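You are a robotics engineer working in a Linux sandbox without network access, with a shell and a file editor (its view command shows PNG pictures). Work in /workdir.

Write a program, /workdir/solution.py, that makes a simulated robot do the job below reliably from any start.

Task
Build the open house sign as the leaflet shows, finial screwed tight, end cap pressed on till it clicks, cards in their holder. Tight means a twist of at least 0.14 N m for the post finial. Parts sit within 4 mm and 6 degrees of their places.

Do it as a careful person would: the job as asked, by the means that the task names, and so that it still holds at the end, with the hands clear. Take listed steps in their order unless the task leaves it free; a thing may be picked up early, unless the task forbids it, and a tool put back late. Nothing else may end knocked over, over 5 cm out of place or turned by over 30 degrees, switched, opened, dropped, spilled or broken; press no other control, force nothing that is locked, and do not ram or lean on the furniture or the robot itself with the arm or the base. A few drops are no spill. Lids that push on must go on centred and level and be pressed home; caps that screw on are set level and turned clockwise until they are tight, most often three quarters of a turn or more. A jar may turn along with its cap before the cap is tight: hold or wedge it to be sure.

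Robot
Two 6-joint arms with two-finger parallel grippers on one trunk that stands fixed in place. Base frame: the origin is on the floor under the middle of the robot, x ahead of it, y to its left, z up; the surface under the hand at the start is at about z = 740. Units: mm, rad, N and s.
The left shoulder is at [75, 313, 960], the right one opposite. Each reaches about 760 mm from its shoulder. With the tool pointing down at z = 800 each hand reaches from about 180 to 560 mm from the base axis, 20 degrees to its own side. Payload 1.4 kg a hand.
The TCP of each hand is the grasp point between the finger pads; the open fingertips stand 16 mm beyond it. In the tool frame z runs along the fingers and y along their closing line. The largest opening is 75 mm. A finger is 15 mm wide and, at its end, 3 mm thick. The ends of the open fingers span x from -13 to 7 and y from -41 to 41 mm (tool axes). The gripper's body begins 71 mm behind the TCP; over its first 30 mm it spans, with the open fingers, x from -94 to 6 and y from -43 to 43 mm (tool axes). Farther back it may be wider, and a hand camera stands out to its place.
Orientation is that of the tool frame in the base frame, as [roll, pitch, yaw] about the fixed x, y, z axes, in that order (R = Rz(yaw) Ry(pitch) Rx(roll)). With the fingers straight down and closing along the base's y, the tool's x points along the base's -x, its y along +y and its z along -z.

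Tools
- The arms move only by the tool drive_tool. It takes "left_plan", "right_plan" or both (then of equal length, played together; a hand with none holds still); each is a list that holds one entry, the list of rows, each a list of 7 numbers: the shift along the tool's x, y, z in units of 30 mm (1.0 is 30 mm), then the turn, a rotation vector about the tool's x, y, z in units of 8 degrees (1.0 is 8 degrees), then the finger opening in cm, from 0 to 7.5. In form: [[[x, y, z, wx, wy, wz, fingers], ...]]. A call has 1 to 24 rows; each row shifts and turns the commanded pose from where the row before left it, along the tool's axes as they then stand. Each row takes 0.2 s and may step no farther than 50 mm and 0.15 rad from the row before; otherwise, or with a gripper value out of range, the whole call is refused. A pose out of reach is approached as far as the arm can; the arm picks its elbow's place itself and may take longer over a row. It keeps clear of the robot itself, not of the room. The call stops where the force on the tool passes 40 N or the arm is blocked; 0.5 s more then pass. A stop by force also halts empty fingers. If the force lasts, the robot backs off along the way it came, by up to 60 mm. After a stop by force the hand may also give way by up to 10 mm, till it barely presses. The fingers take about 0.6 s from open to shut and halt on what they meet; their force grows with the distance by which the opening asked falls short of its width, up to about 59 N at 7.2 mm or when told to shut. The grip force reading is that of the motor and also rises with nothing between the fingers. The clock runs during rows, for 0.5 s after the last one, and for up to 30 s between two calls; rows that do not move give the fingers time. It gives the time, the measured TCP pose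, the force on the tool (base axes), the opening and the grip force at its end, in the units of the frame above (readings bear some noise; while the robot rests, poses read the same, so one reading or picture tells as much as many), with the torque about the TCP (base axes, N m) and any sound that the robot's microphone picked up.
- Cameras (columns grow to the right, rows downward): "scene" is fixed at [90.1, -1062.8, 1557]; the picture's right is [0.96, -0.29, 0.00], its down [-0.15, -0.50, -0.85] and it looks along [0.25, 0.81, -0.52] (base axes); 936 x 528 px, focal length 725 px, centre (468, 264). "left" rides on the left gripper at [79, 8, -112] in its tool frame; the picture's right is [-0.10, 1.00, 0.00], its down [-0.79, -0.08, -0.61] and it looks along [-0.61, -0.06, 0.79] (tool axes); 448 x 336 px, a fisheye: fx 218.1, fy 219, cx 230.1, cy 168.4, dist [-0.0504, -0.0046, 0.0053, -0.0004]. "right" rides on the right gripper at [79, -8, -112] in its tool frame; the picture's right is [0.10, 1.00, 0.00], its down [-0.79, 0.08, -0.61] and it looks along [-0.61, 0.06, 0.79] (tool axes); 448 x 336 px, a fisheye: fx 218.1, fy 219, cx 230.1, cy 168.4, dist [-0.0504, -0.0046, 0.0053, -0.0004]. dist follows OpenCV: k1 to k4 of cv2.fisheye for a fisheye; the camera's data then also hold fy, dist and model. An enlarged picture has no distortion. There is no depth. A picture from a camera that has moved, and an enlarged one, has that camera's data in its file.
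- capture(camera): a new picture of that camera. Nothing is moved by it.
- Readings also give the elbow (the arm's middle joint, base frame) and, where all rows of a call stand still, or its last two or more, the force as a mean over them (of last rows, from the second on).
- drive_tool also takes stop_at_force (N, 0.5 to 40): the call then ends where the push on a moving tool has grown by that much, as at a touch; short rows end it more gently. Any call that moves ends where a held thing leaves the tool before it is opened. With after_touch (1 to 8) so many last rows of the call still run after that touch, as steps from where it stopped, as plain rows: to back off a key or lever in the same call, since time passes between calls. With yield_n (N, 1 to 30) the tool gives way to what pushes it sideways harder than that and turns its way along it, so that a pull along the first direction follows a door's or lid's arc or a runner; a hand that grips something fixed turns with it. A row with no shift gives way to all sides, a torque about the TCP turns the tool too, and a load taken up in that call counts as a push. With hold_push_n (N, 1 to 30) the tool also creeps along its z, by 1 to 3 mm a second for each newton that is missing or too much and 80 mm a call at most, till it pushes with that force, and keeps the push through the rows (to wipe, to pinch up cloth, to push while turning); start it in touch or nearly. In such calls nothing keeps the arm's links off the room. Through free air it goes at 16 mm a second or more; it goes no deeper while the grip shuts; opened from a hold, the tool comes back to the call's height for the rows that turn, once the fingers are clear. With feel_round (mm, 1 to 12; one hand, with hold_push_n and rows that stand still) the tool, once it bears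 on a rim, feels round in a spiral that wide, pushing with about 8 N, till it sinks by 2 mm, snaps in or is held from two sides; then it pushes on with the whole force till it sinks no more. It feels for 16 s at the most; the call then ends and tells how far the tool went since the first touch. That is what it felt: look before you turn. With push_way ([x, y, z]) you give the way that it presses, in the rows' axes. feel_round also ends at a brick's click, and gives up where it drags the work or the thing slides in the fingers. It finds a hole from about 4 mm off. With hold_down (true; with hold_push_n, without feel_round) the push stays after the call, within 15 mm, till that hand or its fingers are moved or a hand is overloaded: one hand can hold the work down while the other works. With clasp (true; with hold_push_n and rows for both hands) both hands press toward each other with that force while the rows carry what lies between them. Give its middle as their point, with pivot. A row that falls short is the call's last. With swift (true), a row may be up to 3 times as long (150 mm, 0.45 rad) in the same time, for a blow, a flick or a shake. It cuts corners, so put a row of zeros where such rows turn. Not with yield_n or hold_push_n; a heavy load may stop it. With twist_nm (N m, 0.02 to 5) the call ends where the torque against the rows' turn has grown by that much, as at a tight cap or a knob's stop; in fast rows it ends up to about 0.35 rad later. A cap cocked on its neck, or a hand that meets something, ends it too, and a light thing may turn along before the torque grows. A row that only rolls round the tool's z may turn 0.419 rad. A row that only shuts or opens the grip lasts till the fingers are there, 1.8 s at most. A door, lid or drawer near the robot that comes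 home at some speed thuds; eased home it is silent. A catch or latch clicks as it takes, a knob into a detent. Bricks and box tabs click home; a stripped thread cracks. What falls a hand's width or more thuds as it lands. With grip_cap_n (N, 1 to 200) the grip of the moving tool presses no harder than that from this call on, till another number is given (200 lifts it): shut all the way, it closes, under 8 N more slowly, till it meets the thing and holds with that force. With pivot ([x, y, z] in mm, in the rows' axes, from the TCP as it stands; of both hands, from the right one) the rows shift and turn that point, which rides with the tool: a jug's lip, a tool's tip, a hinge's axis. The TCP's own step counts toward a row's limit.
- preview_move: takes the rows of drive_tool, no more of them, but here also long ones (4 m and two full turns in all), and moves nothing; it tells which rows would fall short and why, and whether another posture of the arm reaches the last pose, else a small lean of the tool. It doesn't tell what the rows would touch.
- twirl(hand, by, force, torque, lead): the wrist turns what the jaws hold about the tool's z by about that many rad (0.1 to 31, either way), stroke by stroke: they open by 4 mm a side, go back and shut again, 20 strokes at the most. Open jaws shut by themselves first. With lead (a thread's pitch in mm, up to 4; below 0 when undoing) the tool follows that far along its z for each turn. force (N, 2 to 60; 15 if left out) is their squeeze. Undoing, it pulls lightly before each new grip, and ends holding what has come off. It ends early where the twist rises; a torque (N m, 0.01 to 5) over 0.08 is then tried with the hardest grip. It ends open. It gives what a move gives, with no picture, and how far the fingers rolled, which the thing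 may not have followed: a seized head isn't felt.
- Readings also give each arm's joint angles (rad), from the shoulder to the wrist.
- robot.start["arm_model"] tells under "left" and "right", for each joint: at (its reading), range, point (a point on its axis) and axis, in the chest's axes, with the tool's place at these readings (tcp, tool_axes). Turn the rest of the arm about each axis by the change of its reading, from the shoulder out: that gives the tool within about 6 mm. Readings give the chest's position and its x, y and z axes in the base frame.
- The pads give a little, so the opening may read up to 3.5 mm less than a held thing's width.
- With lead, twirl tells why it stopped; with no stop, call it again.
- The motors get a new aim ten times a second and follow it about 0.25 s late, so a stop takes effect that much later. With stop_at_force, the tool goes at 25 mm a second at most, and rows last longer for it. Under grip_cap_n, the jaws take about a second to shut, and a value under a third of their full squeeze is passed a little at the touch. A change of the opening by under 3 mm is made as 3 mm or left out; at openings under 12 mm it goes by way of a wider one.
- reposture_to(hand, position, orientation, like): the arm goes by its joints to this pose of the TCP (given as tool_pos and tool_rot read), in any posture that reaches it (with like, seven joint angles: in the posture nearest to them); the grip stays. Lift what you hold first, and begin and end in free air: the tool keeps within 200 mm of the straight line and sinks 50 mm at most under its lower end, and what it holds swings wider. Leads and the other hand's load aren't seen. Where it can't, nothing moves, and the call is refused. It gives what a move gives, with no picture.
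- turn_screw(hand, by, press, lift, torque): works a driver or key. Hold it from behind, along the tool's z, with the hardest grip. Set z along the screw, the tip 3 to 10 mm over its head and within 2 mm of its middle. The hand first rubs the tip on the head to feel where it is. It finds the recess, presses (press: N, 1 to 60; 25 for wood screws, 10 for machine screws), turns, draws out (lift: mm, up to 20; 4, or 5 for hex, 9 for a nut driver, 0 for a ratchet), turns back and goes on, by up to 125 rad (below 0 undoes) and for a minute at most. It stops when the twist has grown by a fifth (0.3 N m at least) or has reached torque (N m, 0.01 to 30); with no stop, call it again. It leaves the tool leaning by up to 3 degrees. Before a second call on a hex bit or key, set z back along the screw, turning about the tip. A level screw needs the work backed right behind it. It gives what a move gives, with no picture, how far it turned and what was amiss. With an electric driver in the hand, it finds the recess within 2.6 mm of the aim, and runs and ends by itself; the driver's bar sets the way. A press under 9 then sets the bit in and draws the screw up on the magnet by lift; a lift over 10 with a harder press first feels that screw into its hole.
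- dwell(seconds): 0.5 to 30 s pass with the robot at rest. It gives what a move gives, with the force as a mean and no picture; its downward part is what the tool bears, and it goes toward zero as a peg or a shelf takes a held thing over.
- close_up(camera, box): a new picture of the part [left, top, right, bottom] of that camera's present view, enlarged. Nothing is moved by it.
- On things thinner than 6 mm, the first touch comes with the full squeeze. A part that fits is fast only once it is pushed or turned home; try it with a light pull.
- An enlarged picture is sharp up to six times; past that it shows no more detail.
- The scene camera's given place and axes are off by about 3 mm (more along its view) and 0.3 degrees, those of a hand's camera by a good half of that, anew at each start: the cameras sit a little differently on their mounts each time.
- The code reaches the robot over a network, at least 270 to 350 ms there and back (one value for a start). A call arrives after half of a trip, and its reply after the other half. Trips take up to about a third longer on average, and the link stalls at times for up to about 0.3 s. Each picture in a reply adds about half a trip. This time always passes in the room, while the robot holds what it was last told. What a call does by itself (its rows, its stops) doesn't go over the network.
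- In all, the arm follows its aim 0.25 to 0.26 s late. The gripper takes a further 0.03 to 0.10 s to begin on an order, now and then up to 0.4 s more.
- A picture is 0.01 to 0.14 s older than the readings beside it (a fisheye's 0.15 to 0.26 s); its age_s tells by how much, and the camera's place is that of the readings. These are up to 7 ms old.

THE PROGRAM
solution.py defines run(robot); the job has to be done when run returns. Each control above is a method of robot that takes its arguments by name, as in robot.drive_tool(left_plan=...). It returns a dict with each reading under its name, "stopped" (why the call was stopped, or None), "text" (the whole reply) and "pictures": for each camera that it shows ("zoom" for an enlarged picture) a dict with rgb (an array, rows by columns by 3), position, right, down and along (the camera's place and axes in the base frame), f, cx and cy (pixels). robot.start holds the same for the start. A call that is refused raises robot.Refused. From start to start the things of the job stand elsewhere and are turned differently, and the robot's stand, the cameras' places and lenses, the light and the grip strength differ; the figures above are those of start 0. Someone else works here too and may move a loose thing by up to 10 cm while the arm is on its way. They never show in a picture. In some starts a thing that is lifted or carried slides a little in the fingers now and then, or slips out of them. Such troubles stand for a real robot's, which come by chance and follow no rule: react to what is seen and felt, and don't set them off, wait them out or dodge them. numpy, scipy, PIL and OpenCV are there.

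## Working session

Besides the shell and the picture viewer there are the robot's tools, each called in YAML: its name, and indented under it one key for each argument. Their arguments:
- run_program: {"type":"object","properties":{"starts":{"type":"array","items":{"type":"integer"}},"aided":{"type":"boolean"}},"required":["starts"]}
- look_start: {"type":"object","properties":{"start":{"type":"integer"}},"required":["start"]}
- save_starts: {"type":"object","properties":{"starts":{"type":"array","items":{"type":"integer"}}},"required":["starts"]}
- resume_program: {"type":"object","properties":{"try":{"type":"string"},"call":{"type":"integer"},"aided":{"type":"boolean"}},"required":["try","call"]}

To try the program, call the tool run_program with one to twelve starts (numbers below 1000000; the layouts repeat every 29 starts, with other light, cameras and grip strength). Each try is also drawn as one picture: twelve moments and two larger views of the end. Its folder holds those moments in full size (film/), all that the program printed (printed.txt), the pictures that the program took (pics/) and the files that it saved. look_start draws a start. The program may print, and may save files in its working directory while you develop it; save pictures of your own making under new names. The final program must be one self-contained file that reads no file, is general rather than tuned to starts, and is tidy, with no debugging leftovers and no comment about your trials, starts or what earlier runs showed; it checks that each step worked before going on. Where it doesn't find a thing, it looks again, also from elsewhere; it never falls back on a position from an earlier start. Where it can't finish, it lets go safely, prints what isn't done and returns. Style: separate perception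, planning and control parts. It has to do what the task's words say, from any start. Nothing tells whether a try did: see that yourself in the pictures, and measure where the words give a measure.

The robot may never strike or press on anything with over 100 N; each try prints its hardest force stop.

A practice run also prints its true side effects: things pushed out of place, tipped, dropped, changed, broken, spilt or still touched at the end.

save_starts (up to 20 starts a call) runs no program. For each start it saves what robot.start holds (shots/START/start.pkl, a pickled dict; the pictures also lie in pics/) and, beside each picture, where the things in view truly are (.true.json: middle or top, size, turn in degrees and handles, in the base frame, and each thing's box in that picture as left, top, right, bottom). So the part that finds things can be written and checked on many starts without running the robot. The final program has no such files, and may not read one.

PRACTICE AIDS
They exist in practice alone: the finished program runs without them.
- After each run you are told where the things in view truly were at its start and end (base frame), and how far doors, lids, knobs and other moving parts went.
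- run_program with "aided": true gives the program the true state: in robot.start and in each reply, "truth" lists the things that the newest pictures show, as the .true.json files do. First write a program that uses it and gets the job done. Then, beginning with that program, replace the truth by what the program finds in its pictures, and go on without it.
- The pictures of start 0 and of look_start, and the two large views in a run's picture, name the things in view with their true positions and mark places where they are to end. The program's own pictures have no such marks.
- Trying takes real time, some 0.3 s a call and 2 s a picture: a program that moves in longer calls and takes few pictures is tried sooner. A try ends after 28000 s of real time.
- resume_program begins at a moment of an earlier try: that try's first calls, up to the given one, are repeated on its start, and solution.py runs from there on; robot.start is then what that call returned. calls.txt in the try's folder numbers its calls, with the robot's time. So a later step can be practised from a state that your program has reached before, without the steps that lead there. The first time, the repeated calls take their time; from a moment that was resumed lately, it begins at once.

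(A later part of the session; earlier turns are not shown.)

```bash
cd /workdir && wc -l src/* && cat src/70_job.py | head -520
```

```text
   133 src/00_head.py
   206 src/10_shape.py
   162 src/15_parts.py
   161 src/20_kin.py
   217 src/30_view.py
   246 src/35_belief.py
    80 src/37_find.py
   250 src/38_eyes.py
    78 src/50_space.py
   114 src/52_path.py
   564 src/55_grasp.py
   273 src/60_hands.py
   851 src/70_job.py
  3335 total
# ======================================================================================
# The job
# ======================================================================================

SOUGHT = ("base", "rack", "leaflet", "panel", "rider", "holder", "arm", "post", "cards", "finial", "cap", "peg")
ATTEMPTS, MOVES = 7, 8  # for one step, and for one attempt
SHIFTING = ("arm", "panel", "rider")  # the parts that a shake of the sign may move in their seats
NEIGHBOURS = (("post", "peg", "finial"), ("holder", "cards"), ("arm", "panel", "cap", "rider"))  # those seen at one look
THREAD, PITCH, MOST_TURNS = 6.0, 1.0, 16  # the finial's thread: its length, its pitch, and the turns allowed for it
DRAG = 5.0  # N: somewhat less than it takes to slide the base
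TWIST = 0.2  # N m: well over the 0.14 asked for, and well under what turns the base


class Worker:
    """Fetches parts and brings them to their seats."""

    def __init__(self, robot):
        self.belief = RobotBelief(robot.start)
        self.eyes, self.hands = Eyes(robot, self.belief), Hands(robot, self.belief)
        self.reseats, self.tight, self.upset, self.last_goal = dict.fromkeys(STEPS, 0), False, False, None
        self.base_home = None  # where the base belongs, while it is slid aside
        self.trail = {side: [] for side in SIDES}  # joint angles by which a hand gets back into free air

    # ---- how far the sign has got

    @property
    def built(self):
        return [name for name in ("base", *STEPS) if self.belief.hangs_on(name, "base")]

    def off_seat(self, name):
        """How far a part is short of its seat, how far beside its way in, and how far turned."""
        part = PARTS[name]
        at = inv(self.belief[part.host]) @ self.belief[name]
        shift = apply(at, part.shape.middle) - apply(part.seat, part.shape.middle)
        turn = swing(at[:3, 2], part.seat[:3, 2]) if part.round else rotvec((inv(part.seat) @ at @ part.turns)[:, :3, :3])
        return -shift @ part.way, norm(np.cross(shift, part.way)), np.min(norm(turn))

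    def is_engaged(self, name):
        """Whether a part stands free and well on its way in."""
        if not {name, PARTS[name].host} <= {*self.belief.local} or self.belief.parent[name] in SIDES:
            return False
        short, aside, turn = self.off_seat(name)
        return abs(short) < min(0.7 * PARTS[name].travel, 45) and aside < 8 and turn < 12 * DEG

    def sits(self, name):
        """Whether a part is in its seat; at first it has to be well within the 4 mm allowed."""
        if not self.is_engaged(name):
            return False
        if name in ("cap", "finial"):
            return name == "finial" or self.hands.clicked
        short, aside, _ = self.off_seat(name)
        if name != "panel":  # all others have a stop
            short = max(short, 0)
        if name == "peg":  # its hole leaves no room beside the way
            aside = 0
        return np.hypot(short, 0.7 * aside) < min(2.5 + 0.3 * self.reseats[name], 3.4)

    def is_done(self, name):
        return name in self.built and self.sits(name) and (name != "finial" or self.tight)

    # ---- getting about

    def obstacles(self, side):
        load = self.belief.load(side)
        return surroundings(self.belief.poses(), load and load[0]) + self.belief.bodies(OTHER[side])

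    def go_if_free(self, side, goal):
        """Takes an arm to a posture. False, with nothing moved, if no free way is found."""
        belief, space = self.belief, Space(self.obstacles(side))
        arm, gap, load = belief.arms[side], max(belief.gap[side], self.hands.opening[side]), belief.load(side)
        if Space(belief.bodies(OTHER[side])).of_arm(arm, goal[None], gap, load)[0] < 0:
            return False
        if path := find_path(arm, space, gap, load, belief.q[side], goal):
            self.trail[side] = np.vstack([joint_line(*leg, 40) for leg in zip([belief.q[side], *path], path)])
            self.hands.go(side, path, pace=0.8 if load else 1.0)
            self.trail[side] = path[-1:]
        return bool(path)

    def park(self, side):
        return np.abs(self.belief.q[side] - PARKED[side]).max() < 0.1 or self.go_if_free(side, PARKED[side])

    def retreat(self, side):
        trail, self.trail[side] = self.trail[side], []
        if len(trail):
            for q in trail[norm(trail - self.belief.q[side]).argmin()::-1][:3]:
                self.hands.reach(side, self.belief.arms[side].tool(q), step=6)

    def travel(self, side, goal):
        """Takes an arm to a posture; empty hands that bar the way are parked first."""
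        self.last_goal = side, goal
        for idle in ((), (OTHER[side],), (side, OTHER[side])):
            for each in idle:
                if not self.belief.load(each):
                    self.park(each)
            if self.go_if_free(side, goal):
                return
        raise Trouble(f"the {side} arm finds no free way")

    def make_room(self, side, tools):
        """Parks the other arm if it is near poses that this hand is to take."""
        q = self.belief.arms[side].solve(np.array(tools))[0]
        if Space(self.belief.bodies(OTHER[side])).of_arm(self.belief.arms[side], q, WIDEST).min() < AMPLE:
            self.travel(OTHER[side], PARKED[OTHER[side]])

    # ---- looking

    def allow_play(self, kept=0.6):
        for name in self.built[1:]:
            self.belief.fade(name, kept, PLAY[name])
        if "post" in self.built:  # it can only rock in its socket, and is home by the time that it carries the arm
            seat, rock = PARTS["post"].seat, np.array([1, 1, 1.5 if "arm" in self.built else 44, 2 * DEG, 2 * DEG, 2 * DEG])
            self.belief.local["post"] = seat @ screw(np.clip(unscrew(inv(seat) @ self.belief.local["post"]), -rock, rock))

    def check_sign(self, views, strict=True):
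        """Corrects the belief by what views show of the sign. True if they show it."""
        self.allow_play(0.95)
        base = self.belief["base"]
        sighting = self.eyes.best_fit(views, self.built, [on_table(base, mm, mm / 3) for mm in (0.2, 5, 15)])
        sighting = self.eyes.recalibrated(sighting, views, self.built)
        if sighting.merit > Eyes.SEEN:
            self.belief.adopt(sighting.belief)
        elif strict and sighting.expected > 120 and sighting.found < 0.25:
            raise Trouble("the sign isn't where it was")
        return sighting.merit > Eyes.SEEN

    def survey(self, wanted, rounds=1):
        """Looks the table over from one pair of lookouts after another, till the wanted parts are found."""
        unsure, missed = [name for name in SOUGHT if self.belief.parent.get(name) is None], {*wanted} & {*self.belief.slots}
        for k in range(6):
            waiting = [(side, LOOKOUTS[side][order[k % 3]]) for side, order in zip(SIDES, ((0, 1, 2), (1, 0, 2)))
                       if not self.belief.load(side)]
            for side, lookout in waiting * 2:
                self.hands.opening[side] = WIDEST
                if np.abs(self.belief.q[side] - lookout).max() > 0.1 and not self.go_if_free(side, lookout):
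                    self.park(side)
            views = [self.eyes.overview(camera) for camera in ("scene", *SIDES)]
            known = "base" in self.belief.local
            if "base" in unsure and (known and self.check_sign(views, strict=False)
                                     or self.eyes.find("base", views if known or k > 1 else views[:1], surely=k < 3)):
                unsure.remove("base")
            if "base" not in unsure:
                for view in views[1:]:
                    self.check_sign([view], strict=False)
                if "bench" not in self.belief.local:
                    self.belief.put("bench", self.belief["base"], spread(0, 0))
                for name in set(self.belief.poses()) - {*unsure, *self.built, "bench", "leaflet"}:
                    self.eyes.follow(views, [name], [spread(0, 0)])
                unsure = [name for name in unsure if not self.eyes.find(name, views, name in wanted, surely=name in missed and k < 2)]
            trace("UNSURE", k, unsure)
            if k >= rounds - 1 and not {"base", *wanted} & {*unsure}:
                break
        return unsure

    def check_lying(self, name, camera):
        """Corrects the pose of a loose part; if it is hidden from all cameras, it is taken to have stayed."""
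        shape, at = PARTS[name].shape, self.belief[name]
        views = [self.eyes.whole(camera)] + self.eyes.close(camera, apply(at, shape.middle), min(shape.radius, 60) + 15)
        self.check_sign(views)
        doubts = [on_table(at, mm, degrees, tilt, shape.middle) for mm, degrees, tilt in ((0.5, 0.5, 0), (6, 8, 1), (13, 15, 1))]
        if (seen := self.eyes.follow(views, [name], doubts)) is None:
            seen = self.eyes.follow(self.eyes.close_ups(name, at), [name], doubts)
        if seen is False and not self.eyes.shows_faintly(views, name, doubts[0]):
            raise Trouble(f"the {name} isn't where it should lie")
        self.check_marks(name, views)

    def check_marks(self, name, views):
        if self.eyes.is_misread(name, views):
            raise Trouble(f"the {name} is another way round than it seemed")

    def has_lost(self, name, side):
        return self.belief.gap[side] < min(width for _, _, width, _ in PARTS[name].pinches) - 3.6

    def check_held(self, name, side, views, may_slide=False):
        """Corrects the pose of a part in a hand, and makes sure that it is still about as it was taken."""
        if self.has_lost(name, side):
            raise Trouble(f"the {name} has slipped out of the hand")
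        held, names = self.belief.local[name], [name, *self.built]
        sighting = self.eyes.near_pinch(name, held, views, [(0.5, 1), (3, 5), (8, 15)])
        if sighting.merit < Eyes.SEEN and sighting.found < Eyes.RECOGNISED and sighting.expected > 40:
            slid = self.eyes.search_hand(name, views)
            trace("SEARCHED", name, sighting.merit, slid.merit, unscrew(slid.belief.local[name] @ inv(held)) / (1, 1, 1, DEG, DEG, DEG))
            if slid.merit > max(sighting.merit + 0.1, Eyes.SEEN) and slid.found * slid.expected > sighting.found * sighting.expected:
                sighting = slid
        if seen := sighting.merit > (0.25 if is_same_place(name, sighting.belief.local[name], held, 6, 10) else 0.3):
            self.belief.adopt(sighting.belief)
        if 0 < sighting.merit < Eyes.RECOGNISED:
            together = fit(self.belief, views, names)
            if (better := self.eyes.recalibrated(together, views, names)) is not together:
                self.belief.adopt(better.belief)
            elif not seen and sighting.expected > 80:
                raise Trouble(f"the {name} isn't seen in the hand as it was taken")
        if not may_slide and not is_same_place(name, self.belief.local[name], held, 15, 20):
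            raise Trouble(f"the {name} has slid in the hand")
        self.check_marks(name, views)

    def look_at_held(self, name, side, may_slide=True):
        shape = PARTS[name].shape
        middle = apply(self.belief[name], shape.middle)
        views = [self.eyes.whole(side), *self.eyes.close(side, self.belief[side][:3, 3], shape.radius + 20)]
        for camera in ("scene", OTHER[side]):
            if self.eyes.in_sight(camera, apply(self.belief[name], part_skin(name)), name) > 0.3:
                views += self.eyes.close(camera, middle, shape.radius + 20)
        self.check_sign(views)
        self.check_held(name, side, views, may_slide)

    # ---- taking

    def close_on(self, name, side, grasp):
        width = grasp.widths[0]
        gap = self.hands.grip(side, 0, 200 if name != "cards" else 25 if width < 20 else 10)
        trace("gap", gap, width)
        if not width - 4 < gap < width + 2.5:
            raise Trouble(f"the fingers shut to {gap:.0f} mm on the {name}")
        held = self.belief.relative(name, side)[0]
        pinch = apply(held, grasp.tools[0][:3, 3])
        held = shifted(turned(held, swing(held[:3, :3] @ grasp.tools[0][:3, 1], Y), pinch), -pinch[1] * Y)
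        back = adjoint(inv(held))
        self.belief.put(name, held, back @ spread(1.5, (1.5, 2, 1.5)) @ back.T, side)

    def come_up(self, name, move, look):
        """Brings the open fingers round a part; look checks where the part is."""
        side = move.side
        self.belief.reframe(name, move.part)
        on_part = inv(self.belief[name]) @ move.part @ move.grasp.tools[0]

        def tool_at(depth):
            return self.belief[name] @ on_part @ pose(depth * Z)

        roomy = Space(self.obstacles(side)).of_hand(tool_at(-APPROACH)[None], 50)[0] > 8
        self.hands.opening[side] = max(move.gap, 50 * roomy)
        self.travel(side, self.hands.joints_for(side, tool_at(-APPROACH)))
        look()
        self.hands.opening[side] = move.gap
        if Space(surroundings(self.belief.poses(), name)).of_hand(tool_at(0)[None], move.gap)[0] < -4:
            raise Trouble(f"the {name} has moved to where the hand has no room")
        glide = Glide(self.hands, side, side, tool_at)
        glide.home_in(10 - APPROACH, 2.5, tries=2)
        glide.steer_to(-16)
        glide.steer_to(-6)
        look()
        glide.home_in(0, 1.0, tries=3)

    def take(self, name, move):
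        side, tool = move.side, move.part @ move.grasp.tools[0]
        self.make_room(side, [tool, tool @ pose(-APPROACH * Z)])
        self.come_up(name, move, functools.partial(self.check_lying, name, side))
        self.close_on(name, side, move.grasp)
        lifts = LIFT * np.outer((1, 2, 3), Z)
        free = Space(self.obstacles(side)).clearance(shifted(self.belief[name], lifts), part_skin(name)) > 0
        self.hands.reach(side, shifted(self.belief[side], lifts[free.argmax()]), step=6)
        self.trail[side] = []
        self.look_at_held(name, side)
        trace("held", unscrew(self.belief.local[name] @ move.grasp.tools[0]) / (1, 1, 1, DEG, DEG, DEG))

    def come_up_to_sign(self, move):
        def look():
            self.check_sign([self.eyes.whole(move.side), *self.eyes.close(move.side, self.belief[move.side][:3, 3], 80)])

        if not np.isfinite(move.cost):
            raise Trouble(f"the {move.held} can't be held")
        self.come_up(move.held, move, look)

    def hold_sign(self, move):
        self.come_up_to_sign(move)
        self.hands.grip(move.side, 0)

    def let_go(self, side, back=APPROACH):
        self.hands.grip(side, max(self.belief.gap[side] + OPEN_TO_LEAVE + 2, 16))
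        self.hands.reach(side, self.belief[side] @ pose(-back * Z), step=8)
        self.trail[side] = []

    def hand_over(self, name, side, move):
        def look():
            middle, radius = apply(self.belief[name], PARTS[name].shape.middle), PARTS[name].shape.radius + 10
            self.check_held(name, side, [view for camera in SIDES for view in self.eyes.close(camera, middle, radius)]
                            + [self.eyes.whole(move.side)])

        tool = move.part @ inv(self.belief.local[name])
        self.make_room(side, [tool])
        self.travel(side, self.hands.joints_for(side, tool))
        self.come_up(name, replace(move, part=self.belief[name]), look)
        self.close_on(name, move.side, move.grasp)
        self.let_go(side)
        self.look_at_held(name, move.side)

    def set_down(self, name, side, move):
        def tool_at(depth):
            return shifted(move.part, -depth * Z) @ inv(self.belief.local[name])

        self.make_room(side, [tool_at(-LIFT), tool_at(0)])
        self.travel(side, self.hands.joints_for(side, tool_at(-LIFT)))
        self.look_at_held(name, side, may_slide=False)
        glide = Glide(self.hands, side, side, tool_at)
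        for depth in (-16, -9, -4):
            glide.steer_to(depth)
        glide.press_to(1, 1.5)
        glide.relax()
        lying = shifted(move.part, (self.belief[name] - move.part)[:3, 3] * (1, 1, 0))
        self.belief.put(name, lying, on_table(lying, 2, 3, 0.5))
        self.let_go(side)
        self.check_lying(name, side)

    def lay_down(self, side):
        name = self.belief.load(side)[0]
        move = self.routes(name).any_set_down(side, self.grasp_in(side))
        if not np.isfinite(move.cost):
            raise Trouble(f"the {name} can't be laid down")
        self.set_down(name, side, move)

    def shove(self, name, move):
        side, way = move.side, unit(move.step)
        start = shifted(move.tool, -RUN_UP * way)
        self.make_room(side, [start])
        self.travel(side, self.hands.joints_for(side, shifted(start, APPROACH * Z)))
        on_part = inv(self.belief[name]) @ start
        self.check_lying(name, side)
        self.hands.grip(side, 0)
        Glide(self.hands, side, side, lambda depth: shifted(self.belief[name] @ on_part, -depth * Z)).home_in(0, 2, tries=2)
        self.hands.reach(side, shifted(self.belief[name] @ on_part, RUN_UP * way + move.step), step=4)
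        self.hands.reach(side, shifted(self.belief[side], APPROACH * Z - RUN_UP * way))
        self.belief.put(name, move.part, on_table(move.part, 6, 12, 0.5))
        self.survey([name])

    def slide_base(self, goal):
        """Slides the base to a goal; each pull adds what is seen to be left undone by the arm's bending."""
        belief, hands = self.belief, self.hands
        move = plan_slide(belief.arms, belief.poses(), goal, self.built)
        if not np.isfinite(move.cost) or in_way_of_base(belief.poses(), goal, self.built):
            raise Trouble("the base can't be slid")
        side = move.side
        self.park(OTHER[side])
        self.hold_sign(move)
        asked, hold = belief["base"], belief.relative(side, "base")[0]
        step = difference(goal @ hold, asked @ hold)[:3]
        for count in range(-int(norm(step) / 40), 10):
            rest, before, hand = difference(goal, belief["base"]), asked, belief[side]
            asked = nudged(asked, 0.8 * rest / max(norm(rest[:3]) / 40, 1))
            track = np.array([between(before, asked, k / 8) for k in range(1, 9)])
            lead = hands.droop[side] + hands.bends(side, hand[:3, 3]) @ unit(step) * DRAG
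            hands.drive({side: hands.joints_for(side, track @ hold) + lead}, pace=0.12)
            belief.local["base"] = nudged(belief["base"], difference(belief[side] @ inv(hold), hand @ inv(hold)) * (1, 1, 0, 0, 0, 0.7))
            belief.loosen("base", on_table(belief["base"], 4, 3))
            self.allow_play()
            self.check_sign(self.eyes.close("scene", belief["base"][:3, 3], 150))
            trace("slide", difference(goal, belief["base"])[[0, 1, 5]] / (1, 1, DEG), difference(goal, belief[side] @ inv(hold)) / (1, 1, 1, DEG, DEG, DEG), hands.reply[f"{side}_contact_force"], hands.reply[f"{side}_torque"], belief.gap[side], off_truth("base", belief["base"]))
            if alike(goal, belief["base"], 4 + count / 2, 1 + count / 4):
                break
        hands.relax(side)
        crept = (inv(hold) @ belief.relative(side, "base")[0])[2, 3]
        self.let_go(side, APPROACH + np.clip(crept + 5, 0, 30))
        belief.loosen("base", on_table(belief["base"], 2, 1))
        self.survey([])

    def sidestep(self, name, move):
        for each in sorted(in_way_of_base(self.belief.poses(), move.part, self.built)):
            self.stage(each, move.part, may_sidestep=False)
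        if self.base_home is None:
            self.base_home = self.belief["base"]
        self.slide_base(move.part)

    def slide_back(self, name):
        self.slide_base(self.base_home)
        if not alike(self.base_home, self.belief[name], 15, 6):
            raise Trouble("the base isn't back in its place")
        self.base_home = None
        self.review()

    # ---- placing

    def watch(self, side, spots, tools, way):
        """Brings the other hand's camera to see spots from across this hand's line of sight."""
        belief, other, arm = self.belief, OTHER[side], self.belief.arms[side]
        if belief.load(other):
            return
        sweep = [body for q in arm.solve(np.array(tools))[0] for body in arm.bodies(q, belief.gap[side] + OPEN_TO_LEAVE)]
        own = unit(belief[f"{side} camera"][:3, 3] - spots.mean(0))
        blind = unit(own - way * (own @ way))
        options = viewpoints(belief, other, spots, self.obstacles(other), self.obstacles(other) + sweep,
                             lambda ways: -1.5 * (ways @ blind) ** 2 - (ways @ own) ** 2 + 2 * np.minimum(ways[:, 2], 0.55))
        self.hands.opening[other] = WIDEST
        any(self.go_if_free(other, q) for q in options[:4])

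    def views_of(self, spot, side, radius=60):
        views = [view for camera in (side, OTHER[side]) for view in (self.eyes.whole(camera), *self.eyes.close(camera, spot, radius))]
        if self.eyes.in_sight("scene", spot + 25 * circle(8)) > 0.4:
            views += self.eyes.close("scene", spot, radius + 20)
        return views

    def look_at_joint(self, name, glide, pressing=False):
        self.belief.loosen(glide.side, pressing * spread(1.5, 0.6))
        views = self.views_of(glide.point, glide.side)
        self.check_sign(views)
        self.check_held(name, glide.side, views)
        trace("seen", glide.depth, glide.miss(glide.depth), difference(self.belief[name], glide.pose_at(0) @ glide.askew)[3:] / DEG)

    def look_under_load(self, name, glide):
        """How deep a part is seen to be, and how far beside its way, while the arm bends under a push."""
        unbent = self.belief.local[glide.side]
        self.allow_play()
        self.look_at_joint(name, glide, pressing=True)
        self.allow_play()
        seen = glide.depth, glide.aside
        self.belief.local[glide.side] = unbent
        self.belief.loosen(glide.side, spread(0.5, 0.15))
        return seen

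    def free_corners(self, name, glide):
        """The corners of a part's nose with which there is room to lead."""
        if PARTS[name].corner is None:
            return []
        belief, side, options = self.belief, glide.side, glide.corners()
        tools = np.array([glide.leaning(corner) for corner in options]) @ inv(belief.local[name])
        costs = sweep_costs(belief.arms[side], Space(self.obstacles(side)), belief.gap[side],
                            [(glide.pose_at(depth) @ tools, 0) for depth in (-STANDOFF, 3)], slack=2.0)
        return list(itertools.compress(options, np.isfinite(costs)))

    def enter(self, name, glide, mouth):
        """Gets a part's nose into the mouth that lies at the given depth, and gives the hold that it had just before."""
        part, leads = PARTS[name], [] if mouth else self.free_corners(name, glide)
        enough, leads = mouth + part.bite, [*leads[:2], None, *leads[2:]]
        for attempt, corner in zip(range(8), itertools.cycle(leads)):
            if not mouth:
                glide.line_up(-STANDOFF, pose() if corner is None else glide.leaning(corner))
            glide.steer_to(mouth - 11)
            glide.steer_to(mouth - 8)
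            self.look_at_joint(name, glide)
            hold = glide.hold
            glide.steer_to(mouth - 5)
            glide.home_in(mouth - 2.5, 0.6 if corner is None else 1.2)
            if corner is None:
                glide.press_to(mouth + 3, 1)
            else:
                glide.edge_in(corner, min(10, part.travel + 2))
            if glide.depth < enough + 3:
                glide.asked = glide.depth - 2
                glide.press_to(min(glide.depth + 3, part.travel + 1), 2.5 + attempt / 5, 1 + attempt / 8)
            depth, aside = self.look_under_load(name, glide)
            centred = name == "holder" and aside < 1  # in its shallow seat, this tells more than its depth
            if depth > enough - 1.3 * centred and aside < 4.5:
                trace("ENTERED", name, attempt)
                return hold
            glide.back_to(mouth - STANDOFF)
        raise Trouble(f"the {name} doesn't go in")

    def push_home(self, name, glide, goal):
        """Pushes a part as deep as the goal; harder, and with a wiggle, only where it sticks.

        An aim far ahead of a stuck part cocks it, so each new push starts from a little behind it. One
        that stays stuck well down in an upright way is left to its weight.
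        """
        efforts, level, reached = [(2.5, 0), (3.5, 1), (4.5, 1.5), (5, 2), (6, 1.5), (6, 2.5), (7.5, 2)], 0, glide.depth
        while level < len(efforts):
            before, reached = reached, glide.press_to(min(reached + 12, goal + 1), *efforts[level])
            if not glide.asked - 2 < reached < goal - 1:
                reached = self.look_under_load(name, glide)[0]
                stuck = reached < before + 3
                if reached > goal - 1.2 - level / 6 or stuck and level and glide.way[2] < -0.9 and reached > 16:
                    return glide.relax()
                glide.asked, level = reached - 5, level + int(stuck)
        raise Trouble(f"the {name} doesn't go home")

    def slide_home(self, name, glide, goal):
        """Slides a part that has no stop to the goal, from either side."""
        if glide.depth < goal - 14:
            self.push_home(name, glide, goal - 9)
        for count in range(7):
            miss = goal - self.look_under_load(name, glide)[0]
            if abs(miss) < 0.7 + 0.1 * count:
                break
            glide.press_to(glide.asked + 0.8 * miss, 0, count // 4)
        glide.relax()

    def on_way_in(self, name, depth):
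        part = PARTS[name]
        return self.belief[part.host] @ shifted(part.seat, (depth - part.travel) * part.way + part.lift * Z)

    def place(self, name, side, move):
        part, belief = PARTS[name], self.belief
        belief.reframe(name, belief[name] @ inv(move.part) @ belief[part.host] @ part.seat)
        way, goal = belief[part.host][:3, :3] @ part.way, part.travel - part.spare
        tools = [self.on_way_in(name, depth) @ inv(belief.local[name]) for depth in (-STANDOFF, goal / 2, goal)]
        tools.append(tools[-1] @ pose(-APPROACH * Z))
        self.make_room(side, tools)
        self.travel(side, self.hands.joints_for(side, tools[0]))
        mouth = apply(belief[part.host] @ part.seat, part.noses[0]) - way * (part.travel + 4)
        self.watch(side, mouth + 12 * circle(5) @ rot(swing(Z, way)).T, tools, way)
        checkpoint(self, name + " lined up")
        glide = Glide(self.hands, side, name, functools.partial(self.on_way_in, name), part.noses[0])
        self.look_at_joint(name, glide)
        if not np.isfinite(self.routes(name).places(side, self.grasp_in(side), slack=3.5)[0].cost):
            raise Trouble(f"the {name} has turned too far in the hand")
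        for glide.nose in np.array(part.noses, float):
            mouth = norm(glide.nose - part.noses[0])
            for station in (mouth / 2.5, mouth - STANDOFF) if mouth else ():
                self.push_home(name, glide, station)
            hold = self.enter(name, glide, mouth)
        self.seat(name, glide, hold, 0.73 * goal)

    def seat(self, name, glide, hold, safe_depth=-np.inf):
        """Brings a part that has entered home in a given hold, lets go of it and looks whether it stays.

        If it sticks, it is kept in the hand unless it is past the safe depth.
        """
        def leave():
            trace("released at", *np.divide(self.off_seat(name), (1, 1, DEG)))
            snapped = name == "cap" and self.hands.clicked
            short = 0 if part.spare or snapped else part.travel - glide.depth
            self.belief.put(name, shifted(part.seat, -short * part.way), PLAY[name] if snapped else spread(2, 1), part.host)

        part, bring = PARTS[name], {"panel": self.slide_home, "cap": self.press_on, "finial": self.set_on}
        glide.entry = hold
        try:
            bring.get(name, self.push_home)(name, glide, part.travel - part.spare)
        except Trouble:
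            if glide.depth > safe_depth:
                leave()
            raise
        leave()
        self.let_go(glide.side)
        self.check_marks(name, self.inspect([name], (None, glide.side, OTHER[glide.side])))
```

```bash
cd /workdir && cat exp/mock.py && cat mocks.sh go.sh final.py
```

```text
"""offline stand-in: python3 exp/mock.py layout [eyes] [parts...]"""
import sys,os,pickle,json,glob,types; sys.path.insert(0,os.environ.get('SOL','/workdir'))
import solution as S
from solution import *
dense=functools.cache(lambda n:PARTS[n].shape.skin(lambda p:2))
S.Glide.aside=property(lambda g:norm(g.miss(g.depth))*(g.depth<-1 or g.part is None))
class Mock:
    class Refused(Exception): pass
    def __init__(s,k):
        s.start=pickle.load(open(f'/workdir/shots/{k}/start.pkl','rb')); tr={}
        for f in glob.glob(f'/workdir/shots/{k}/pics/*.true.json'):
            j=json.load(open(f))
            for t in (j if isinstance(j,list) else j['things']):
                if t['name'] in NAMES: tr[NAMES[t['name']]]=t
        s.start['truth']=list(tr.values()); s.W={n:true_pose(t) for n,t in tr.items()}
        if 'leaflet' not in s.W: s.W['leaflet']=pickle.load(open('/workdir/exp/leaf.pkl','rb')).get(k,s.W['base']@pose((250,285,-740))@resting('leaflet',UPRIGHT))
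        s.B=RobotBelief(s.start); s.K={h:Kinematics(h,s.start) for h in SIDES}; s.r={k:v for k,v in s.start.items() if k not in('pictures','truth')}
        s.aim={h:s.K[h].tool(s.B.q[h]) for h in SIDES}; s.held={}; s.posting=set(); s.note=''; s.n=0; s.events={}; s.turn=0
        s.tone={c:Picture(d).table_tone for c,d in s.start['pictures'].items()}
    def reply(s,stop=None):
        s.n+=1
        if s.n in s.events: s.events.pop(s.n)(s)
        out={**s.r,'stopped':stop,'text':'chest axes'+s.note}; s.note=''; return out
    def setq(s,h):
        K=s.K[h]; q=K.solve(s.aim[h])[0]; r=np.zeros(7); r[K.READ_INDEX]=q*K.signs+K.READ_ZERO
        s.r[h+'_joint angles']=r.tolist(); s.B.read(s.r)
        if h in s.held: n,g=s.held[h]; s.W[n]=s.B[h]@g
    def reposture_to(s,hand,position,orientation,like):
        s.aim[hand]=pose(position,Rotation.from_euler('xyz',orientation).as_matrix()); s.setq(hand); return s.reply()
    def dwell(s,seconds): return s.reply()
    def seat(s,n): return s.W[n] if n=='base' else s.seat(PARTS[n].host)@PARTS[n].seat
    def drive_tool(s,**k):
        stop=None
        for h in SIDES:
            if h+'_plan' not in k: continue
            rows=np.array(k[h+'_plan'][0]); assert len(rows)<=24 and norm(rows[:,:3]).max()*30<50 and norm(rows[:,3:6]).max()*8*DEG<.15
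            if s.turn>20 and 'twist_nm' in k: rows=rows[:1]
            for r in rows: s.aim[h]=s.aim[h]@screw(r[:6]*np.r_[30,30,30,[8*DEG]*3])
            f0=s.W['finial']; T0=s.B[h]; s.setq(h); o=rows[-1,6]*10; T=s.B[h]
            if o>1 or h in s.held: s.posting.discard(h)
            if h in s.posting and len(k)<3 and 'left_plan' not in k or h in s.posting and 'right_plan' not in k:
                b0=s.W['base']; D=nudged(b0,difference(T@inv(T0)@b0,b0)*(1,1,0,0,0,1))@inv(b0)
                for n in [n for n in s.W if n=='base' or PARTS[n].host and norm((s.seat(n)-s.W[n])[:3,3])<30]: s.W[n]=D@s.W[n]
            if h in s.held and o>s.r[h+'_finger_gap']+.5:
                n=s.held.pop(h)[0]
                if not(PARTS[n].host and norm((s.seat(n)-s.W[n])[:3,3])<30): s.W[n]=shifted(s.W[n],Z*(740-apply(s.W[n],PARTS[n].shape.vertices)[:,2].min()))
                else:
                    s.W[n]=max(s.seat(n)@PARTS[n].turns,key=lambda e:(e*s.W[n])[:3,:3].sum())
                    if n=='finial': s.W[n]=shifted(s.W[n],max(0,3-s.turn/6.28)*Z)
            if h not in s.held:
                was=s.r[h+'_finger_gap']; s.r[h+'_finger_gap']=o
                for n,F in s.W.items() if o<1 else ():
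                    if n in('leaflet','base','rack') or h in s.held or norm((F-T)[:3,3])>250: continue
                    P=apply(inv(T)@F,dense(n)); P=P[(P[:,0]<6)&(P[:,0]>P[:,2]-21)&(P[:,2]>-6)&(P[:,2]<16)&(abs(P[:,1])<was/2+2),1]
                    if len(P):
                        if not PARTS[n].round and not(n=='post' and F[2,2]>.9):
                            L=max((g*F[:3,:3]@p[1] for p in PARTS[n].pinches for g in(1,-1)),key=lambda l:l@T[:3,1]); F=turned(F,swing(L,T[:3,1]),T[:3,3])
                            P=apply(inv(T)@F,dense(n)); P=P[(P[:,0]<6)&(P[:,0]>P[:,2]-21)&(P[:,2]>-6)&(P[:,2]<16)&(abs(P[:,1])<was/2+2),1]
                        s.r[h+'_finger_gap']=np.ptp(P)-.5
                        if n!='post' or F[2,2]<.9 or F[2,3]>755: s.held[h]=(n,inv(T)@F)
                        else: s.posting.add(h)
            n=s.held.get(h,[0])[0]
            if n=='cap' and norm((s.seat(n)-s.W[n])[:3,3])<14: s.note='\nheard: snap'
            if n=='finial' and norm((s.seat(n)-s.W[n])[:3,3])<8:
                s.turn-=difference(s.W[n],f0)[5]
                if s.turn>20 and 'twist_nm' in k: stop='the torque grew'
        s.B.read(s.r); return s.reply(stop)
    def render(s,camera,d,F):
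        p=Picture(d); h,w=p.rgb.shape[:2]; px=np.stack(np.meshgrid(np.arange(0,w,2)+.5,np.arange(0,h,2)+.5),-1)
        things=surroundings(s.W)+[b for x in SIDES for b in s.B.bodies(x,x!=camera)]
        paint=cast([(a,inv(F)@b) for a,b in things],p.rays(px).reshape(-1,3))[1].reshape(px.shape[:2])
        t=PALETTE[:,:2]+s.tone[camera][:2]; t[ANY]=t[BLACK]; c=np.c_[np.exp(t[:,0]),np.ones(10),np.exp(t[:,1])]; c*=(np.array([1,1.6,.45,1,1,.5,.7,.3,1.2,.3])*105/c.mean(1))[:,None]
        return {**d,'rgb':cv2.GaussianBlur(cv2.resize(c[paint],(w,h)),(0,0),.8)}
    def capture(s,camera): return {'text':'','pictures':{camera:s.render(camera,s.start['pictures'][camera],s.B[camera+' camera'])}}
    def close_up(s,camera,box):
        L=Picture(s.start['pictures'][camera]); r=L.rays(np.reshape(box,(2,2))); r=r[:,:2]/r[:,2:]; f=448/np.abs(r[1]-r[0]).max(); c=224-f*r.mean(0)
        return {'text':'','pictures':{'zoom':s.render(camera,dict(rgb=np.full((448,448,3),99),f=f,cx=c[0],cy=c[1]),s.B[camera+' camera'])}}
def oracle(m):
    def follow(e,views,names,*a,**k):
        n=names[0]; B=e.belief; T=max(m.W[n]@PARTS[n].turns,key=lambda x:(x*B[n])[:3,:3].sum())
        if norm((T-B[n])[:3,3])>20: return False
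        B.local[n]=inv(B[B.parent[n]])@T; return True
    def find(e,n,*a,**k): e.belief.put(n,m.W[n],spread(1,1)); return True
    Worker.check_sign=lambda w,v,strict=True:[follow(w.eyes,v,[n]) for n in w.built][0]
    Worker.check_held=lambda w,n,h,v,*more:follow(w.eyes,v,[n])
    Eyes.is_misread=Eyes.shows_faintly=Eyes.consider=lambda *a:False; Eyes.follow=follow; Eyes.find=find; Eyes.overview=Eyes.whole=lambda e,c:e.view_of(c,e.lenses[c]); Eyes.close=lambda *a:[]
if __name__=='__main__':
    k=int(sys.argv[1]); a=sys.argv[2:]; m=Mock(k); d=f'/workdir/runs/mock{k}'; os.makedirs(d,exist_ok=True); os.chdir(d)
    if a[:1]==['eyes']: a=a[1:]
    else: oracle(m)
    S.TODO=a or STEPS; S.CP=None
    if os.environ.get('EV'): exec(os.environ['EV'])
    oi=Trouble.__init__; oc=Worker.__init__; W=[]
    def ci(w,r): oc(w,r); W.append(w)
    def ti(t,*a):
        oi(t,*a); W.append(0)
        if len(W)<4: pickle.dump((W[0].belief,W[0].built,S.DEV.get('fp')),open(f'tb{len(W)-1}.pkl','wb'))
    fp=S.find_path
    def fp2(*a): S.DEV['fp']=a; return fp(*a)
    Worker.__init__=ci; Trouble.__init__=ti; S.find_path=fp2
    S.run(m)
#!/bin/bash
# mocks.sh layouts...   (uses a private copy of the build)
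cd /workdir; mkdir -p /tmp/mk; { cat src/*.py dev.py; echo "CP=None;TODO=STEPS;ATTEMPTS=${AT:-2}"; cat exp/r1.py; } > /tmp/mk/solution.py
printf '%s\n' "$@" | OMP_NUM_THREADS=1 OPENBLAS_NUM_THREADS=1 SOL=/tmp/mk xargs -P2 -I{} sh -c "python3 exp/mock.py {} $PARTS > /tmp/mk/{}.log 2>&1"
#!/bin/bash
# go.sh [checkpoint] [todo...]
cd /workdir; cp=${1:-}; shift
{ [ -n "$cp" ] && [ "$cp" != - ] && echo "CP='/workdir/runs/$cp.pkl'" || echo "CP=None"; [ -n "$1" ] && echo "TODO='$*'.split()" || echo "TODO=STEPS"; } > exp/cfg.py
./mk.sh exp/cfg.py exp/r1.py
"""Builds the final solution.py from src/, without the development lines."""
import glob,re,ast,sys
s=''.join(open(f).read().rstrip('\n')+'\n\n\n' for f in sorted(glob.glob('/workdir/src/*.py'))).rstrip('\n')+'\n'
s=''.join(l for l in s.splitlines(True) if not re.search(r'^\s*(trace|trace_fit|checkpoint)\(|: trace\(|DEV\.',l))
ast.parse(s)
assert not re.search(r'trace|checkpoint|truth|DEV',s)
open(sys.argv[1] if len(sys.argv)>1 else '/workdir/solution.py','w').write(s)
print(len(s.splitlines()),'lines; longest',max(map(len,s.splitlines())))
```

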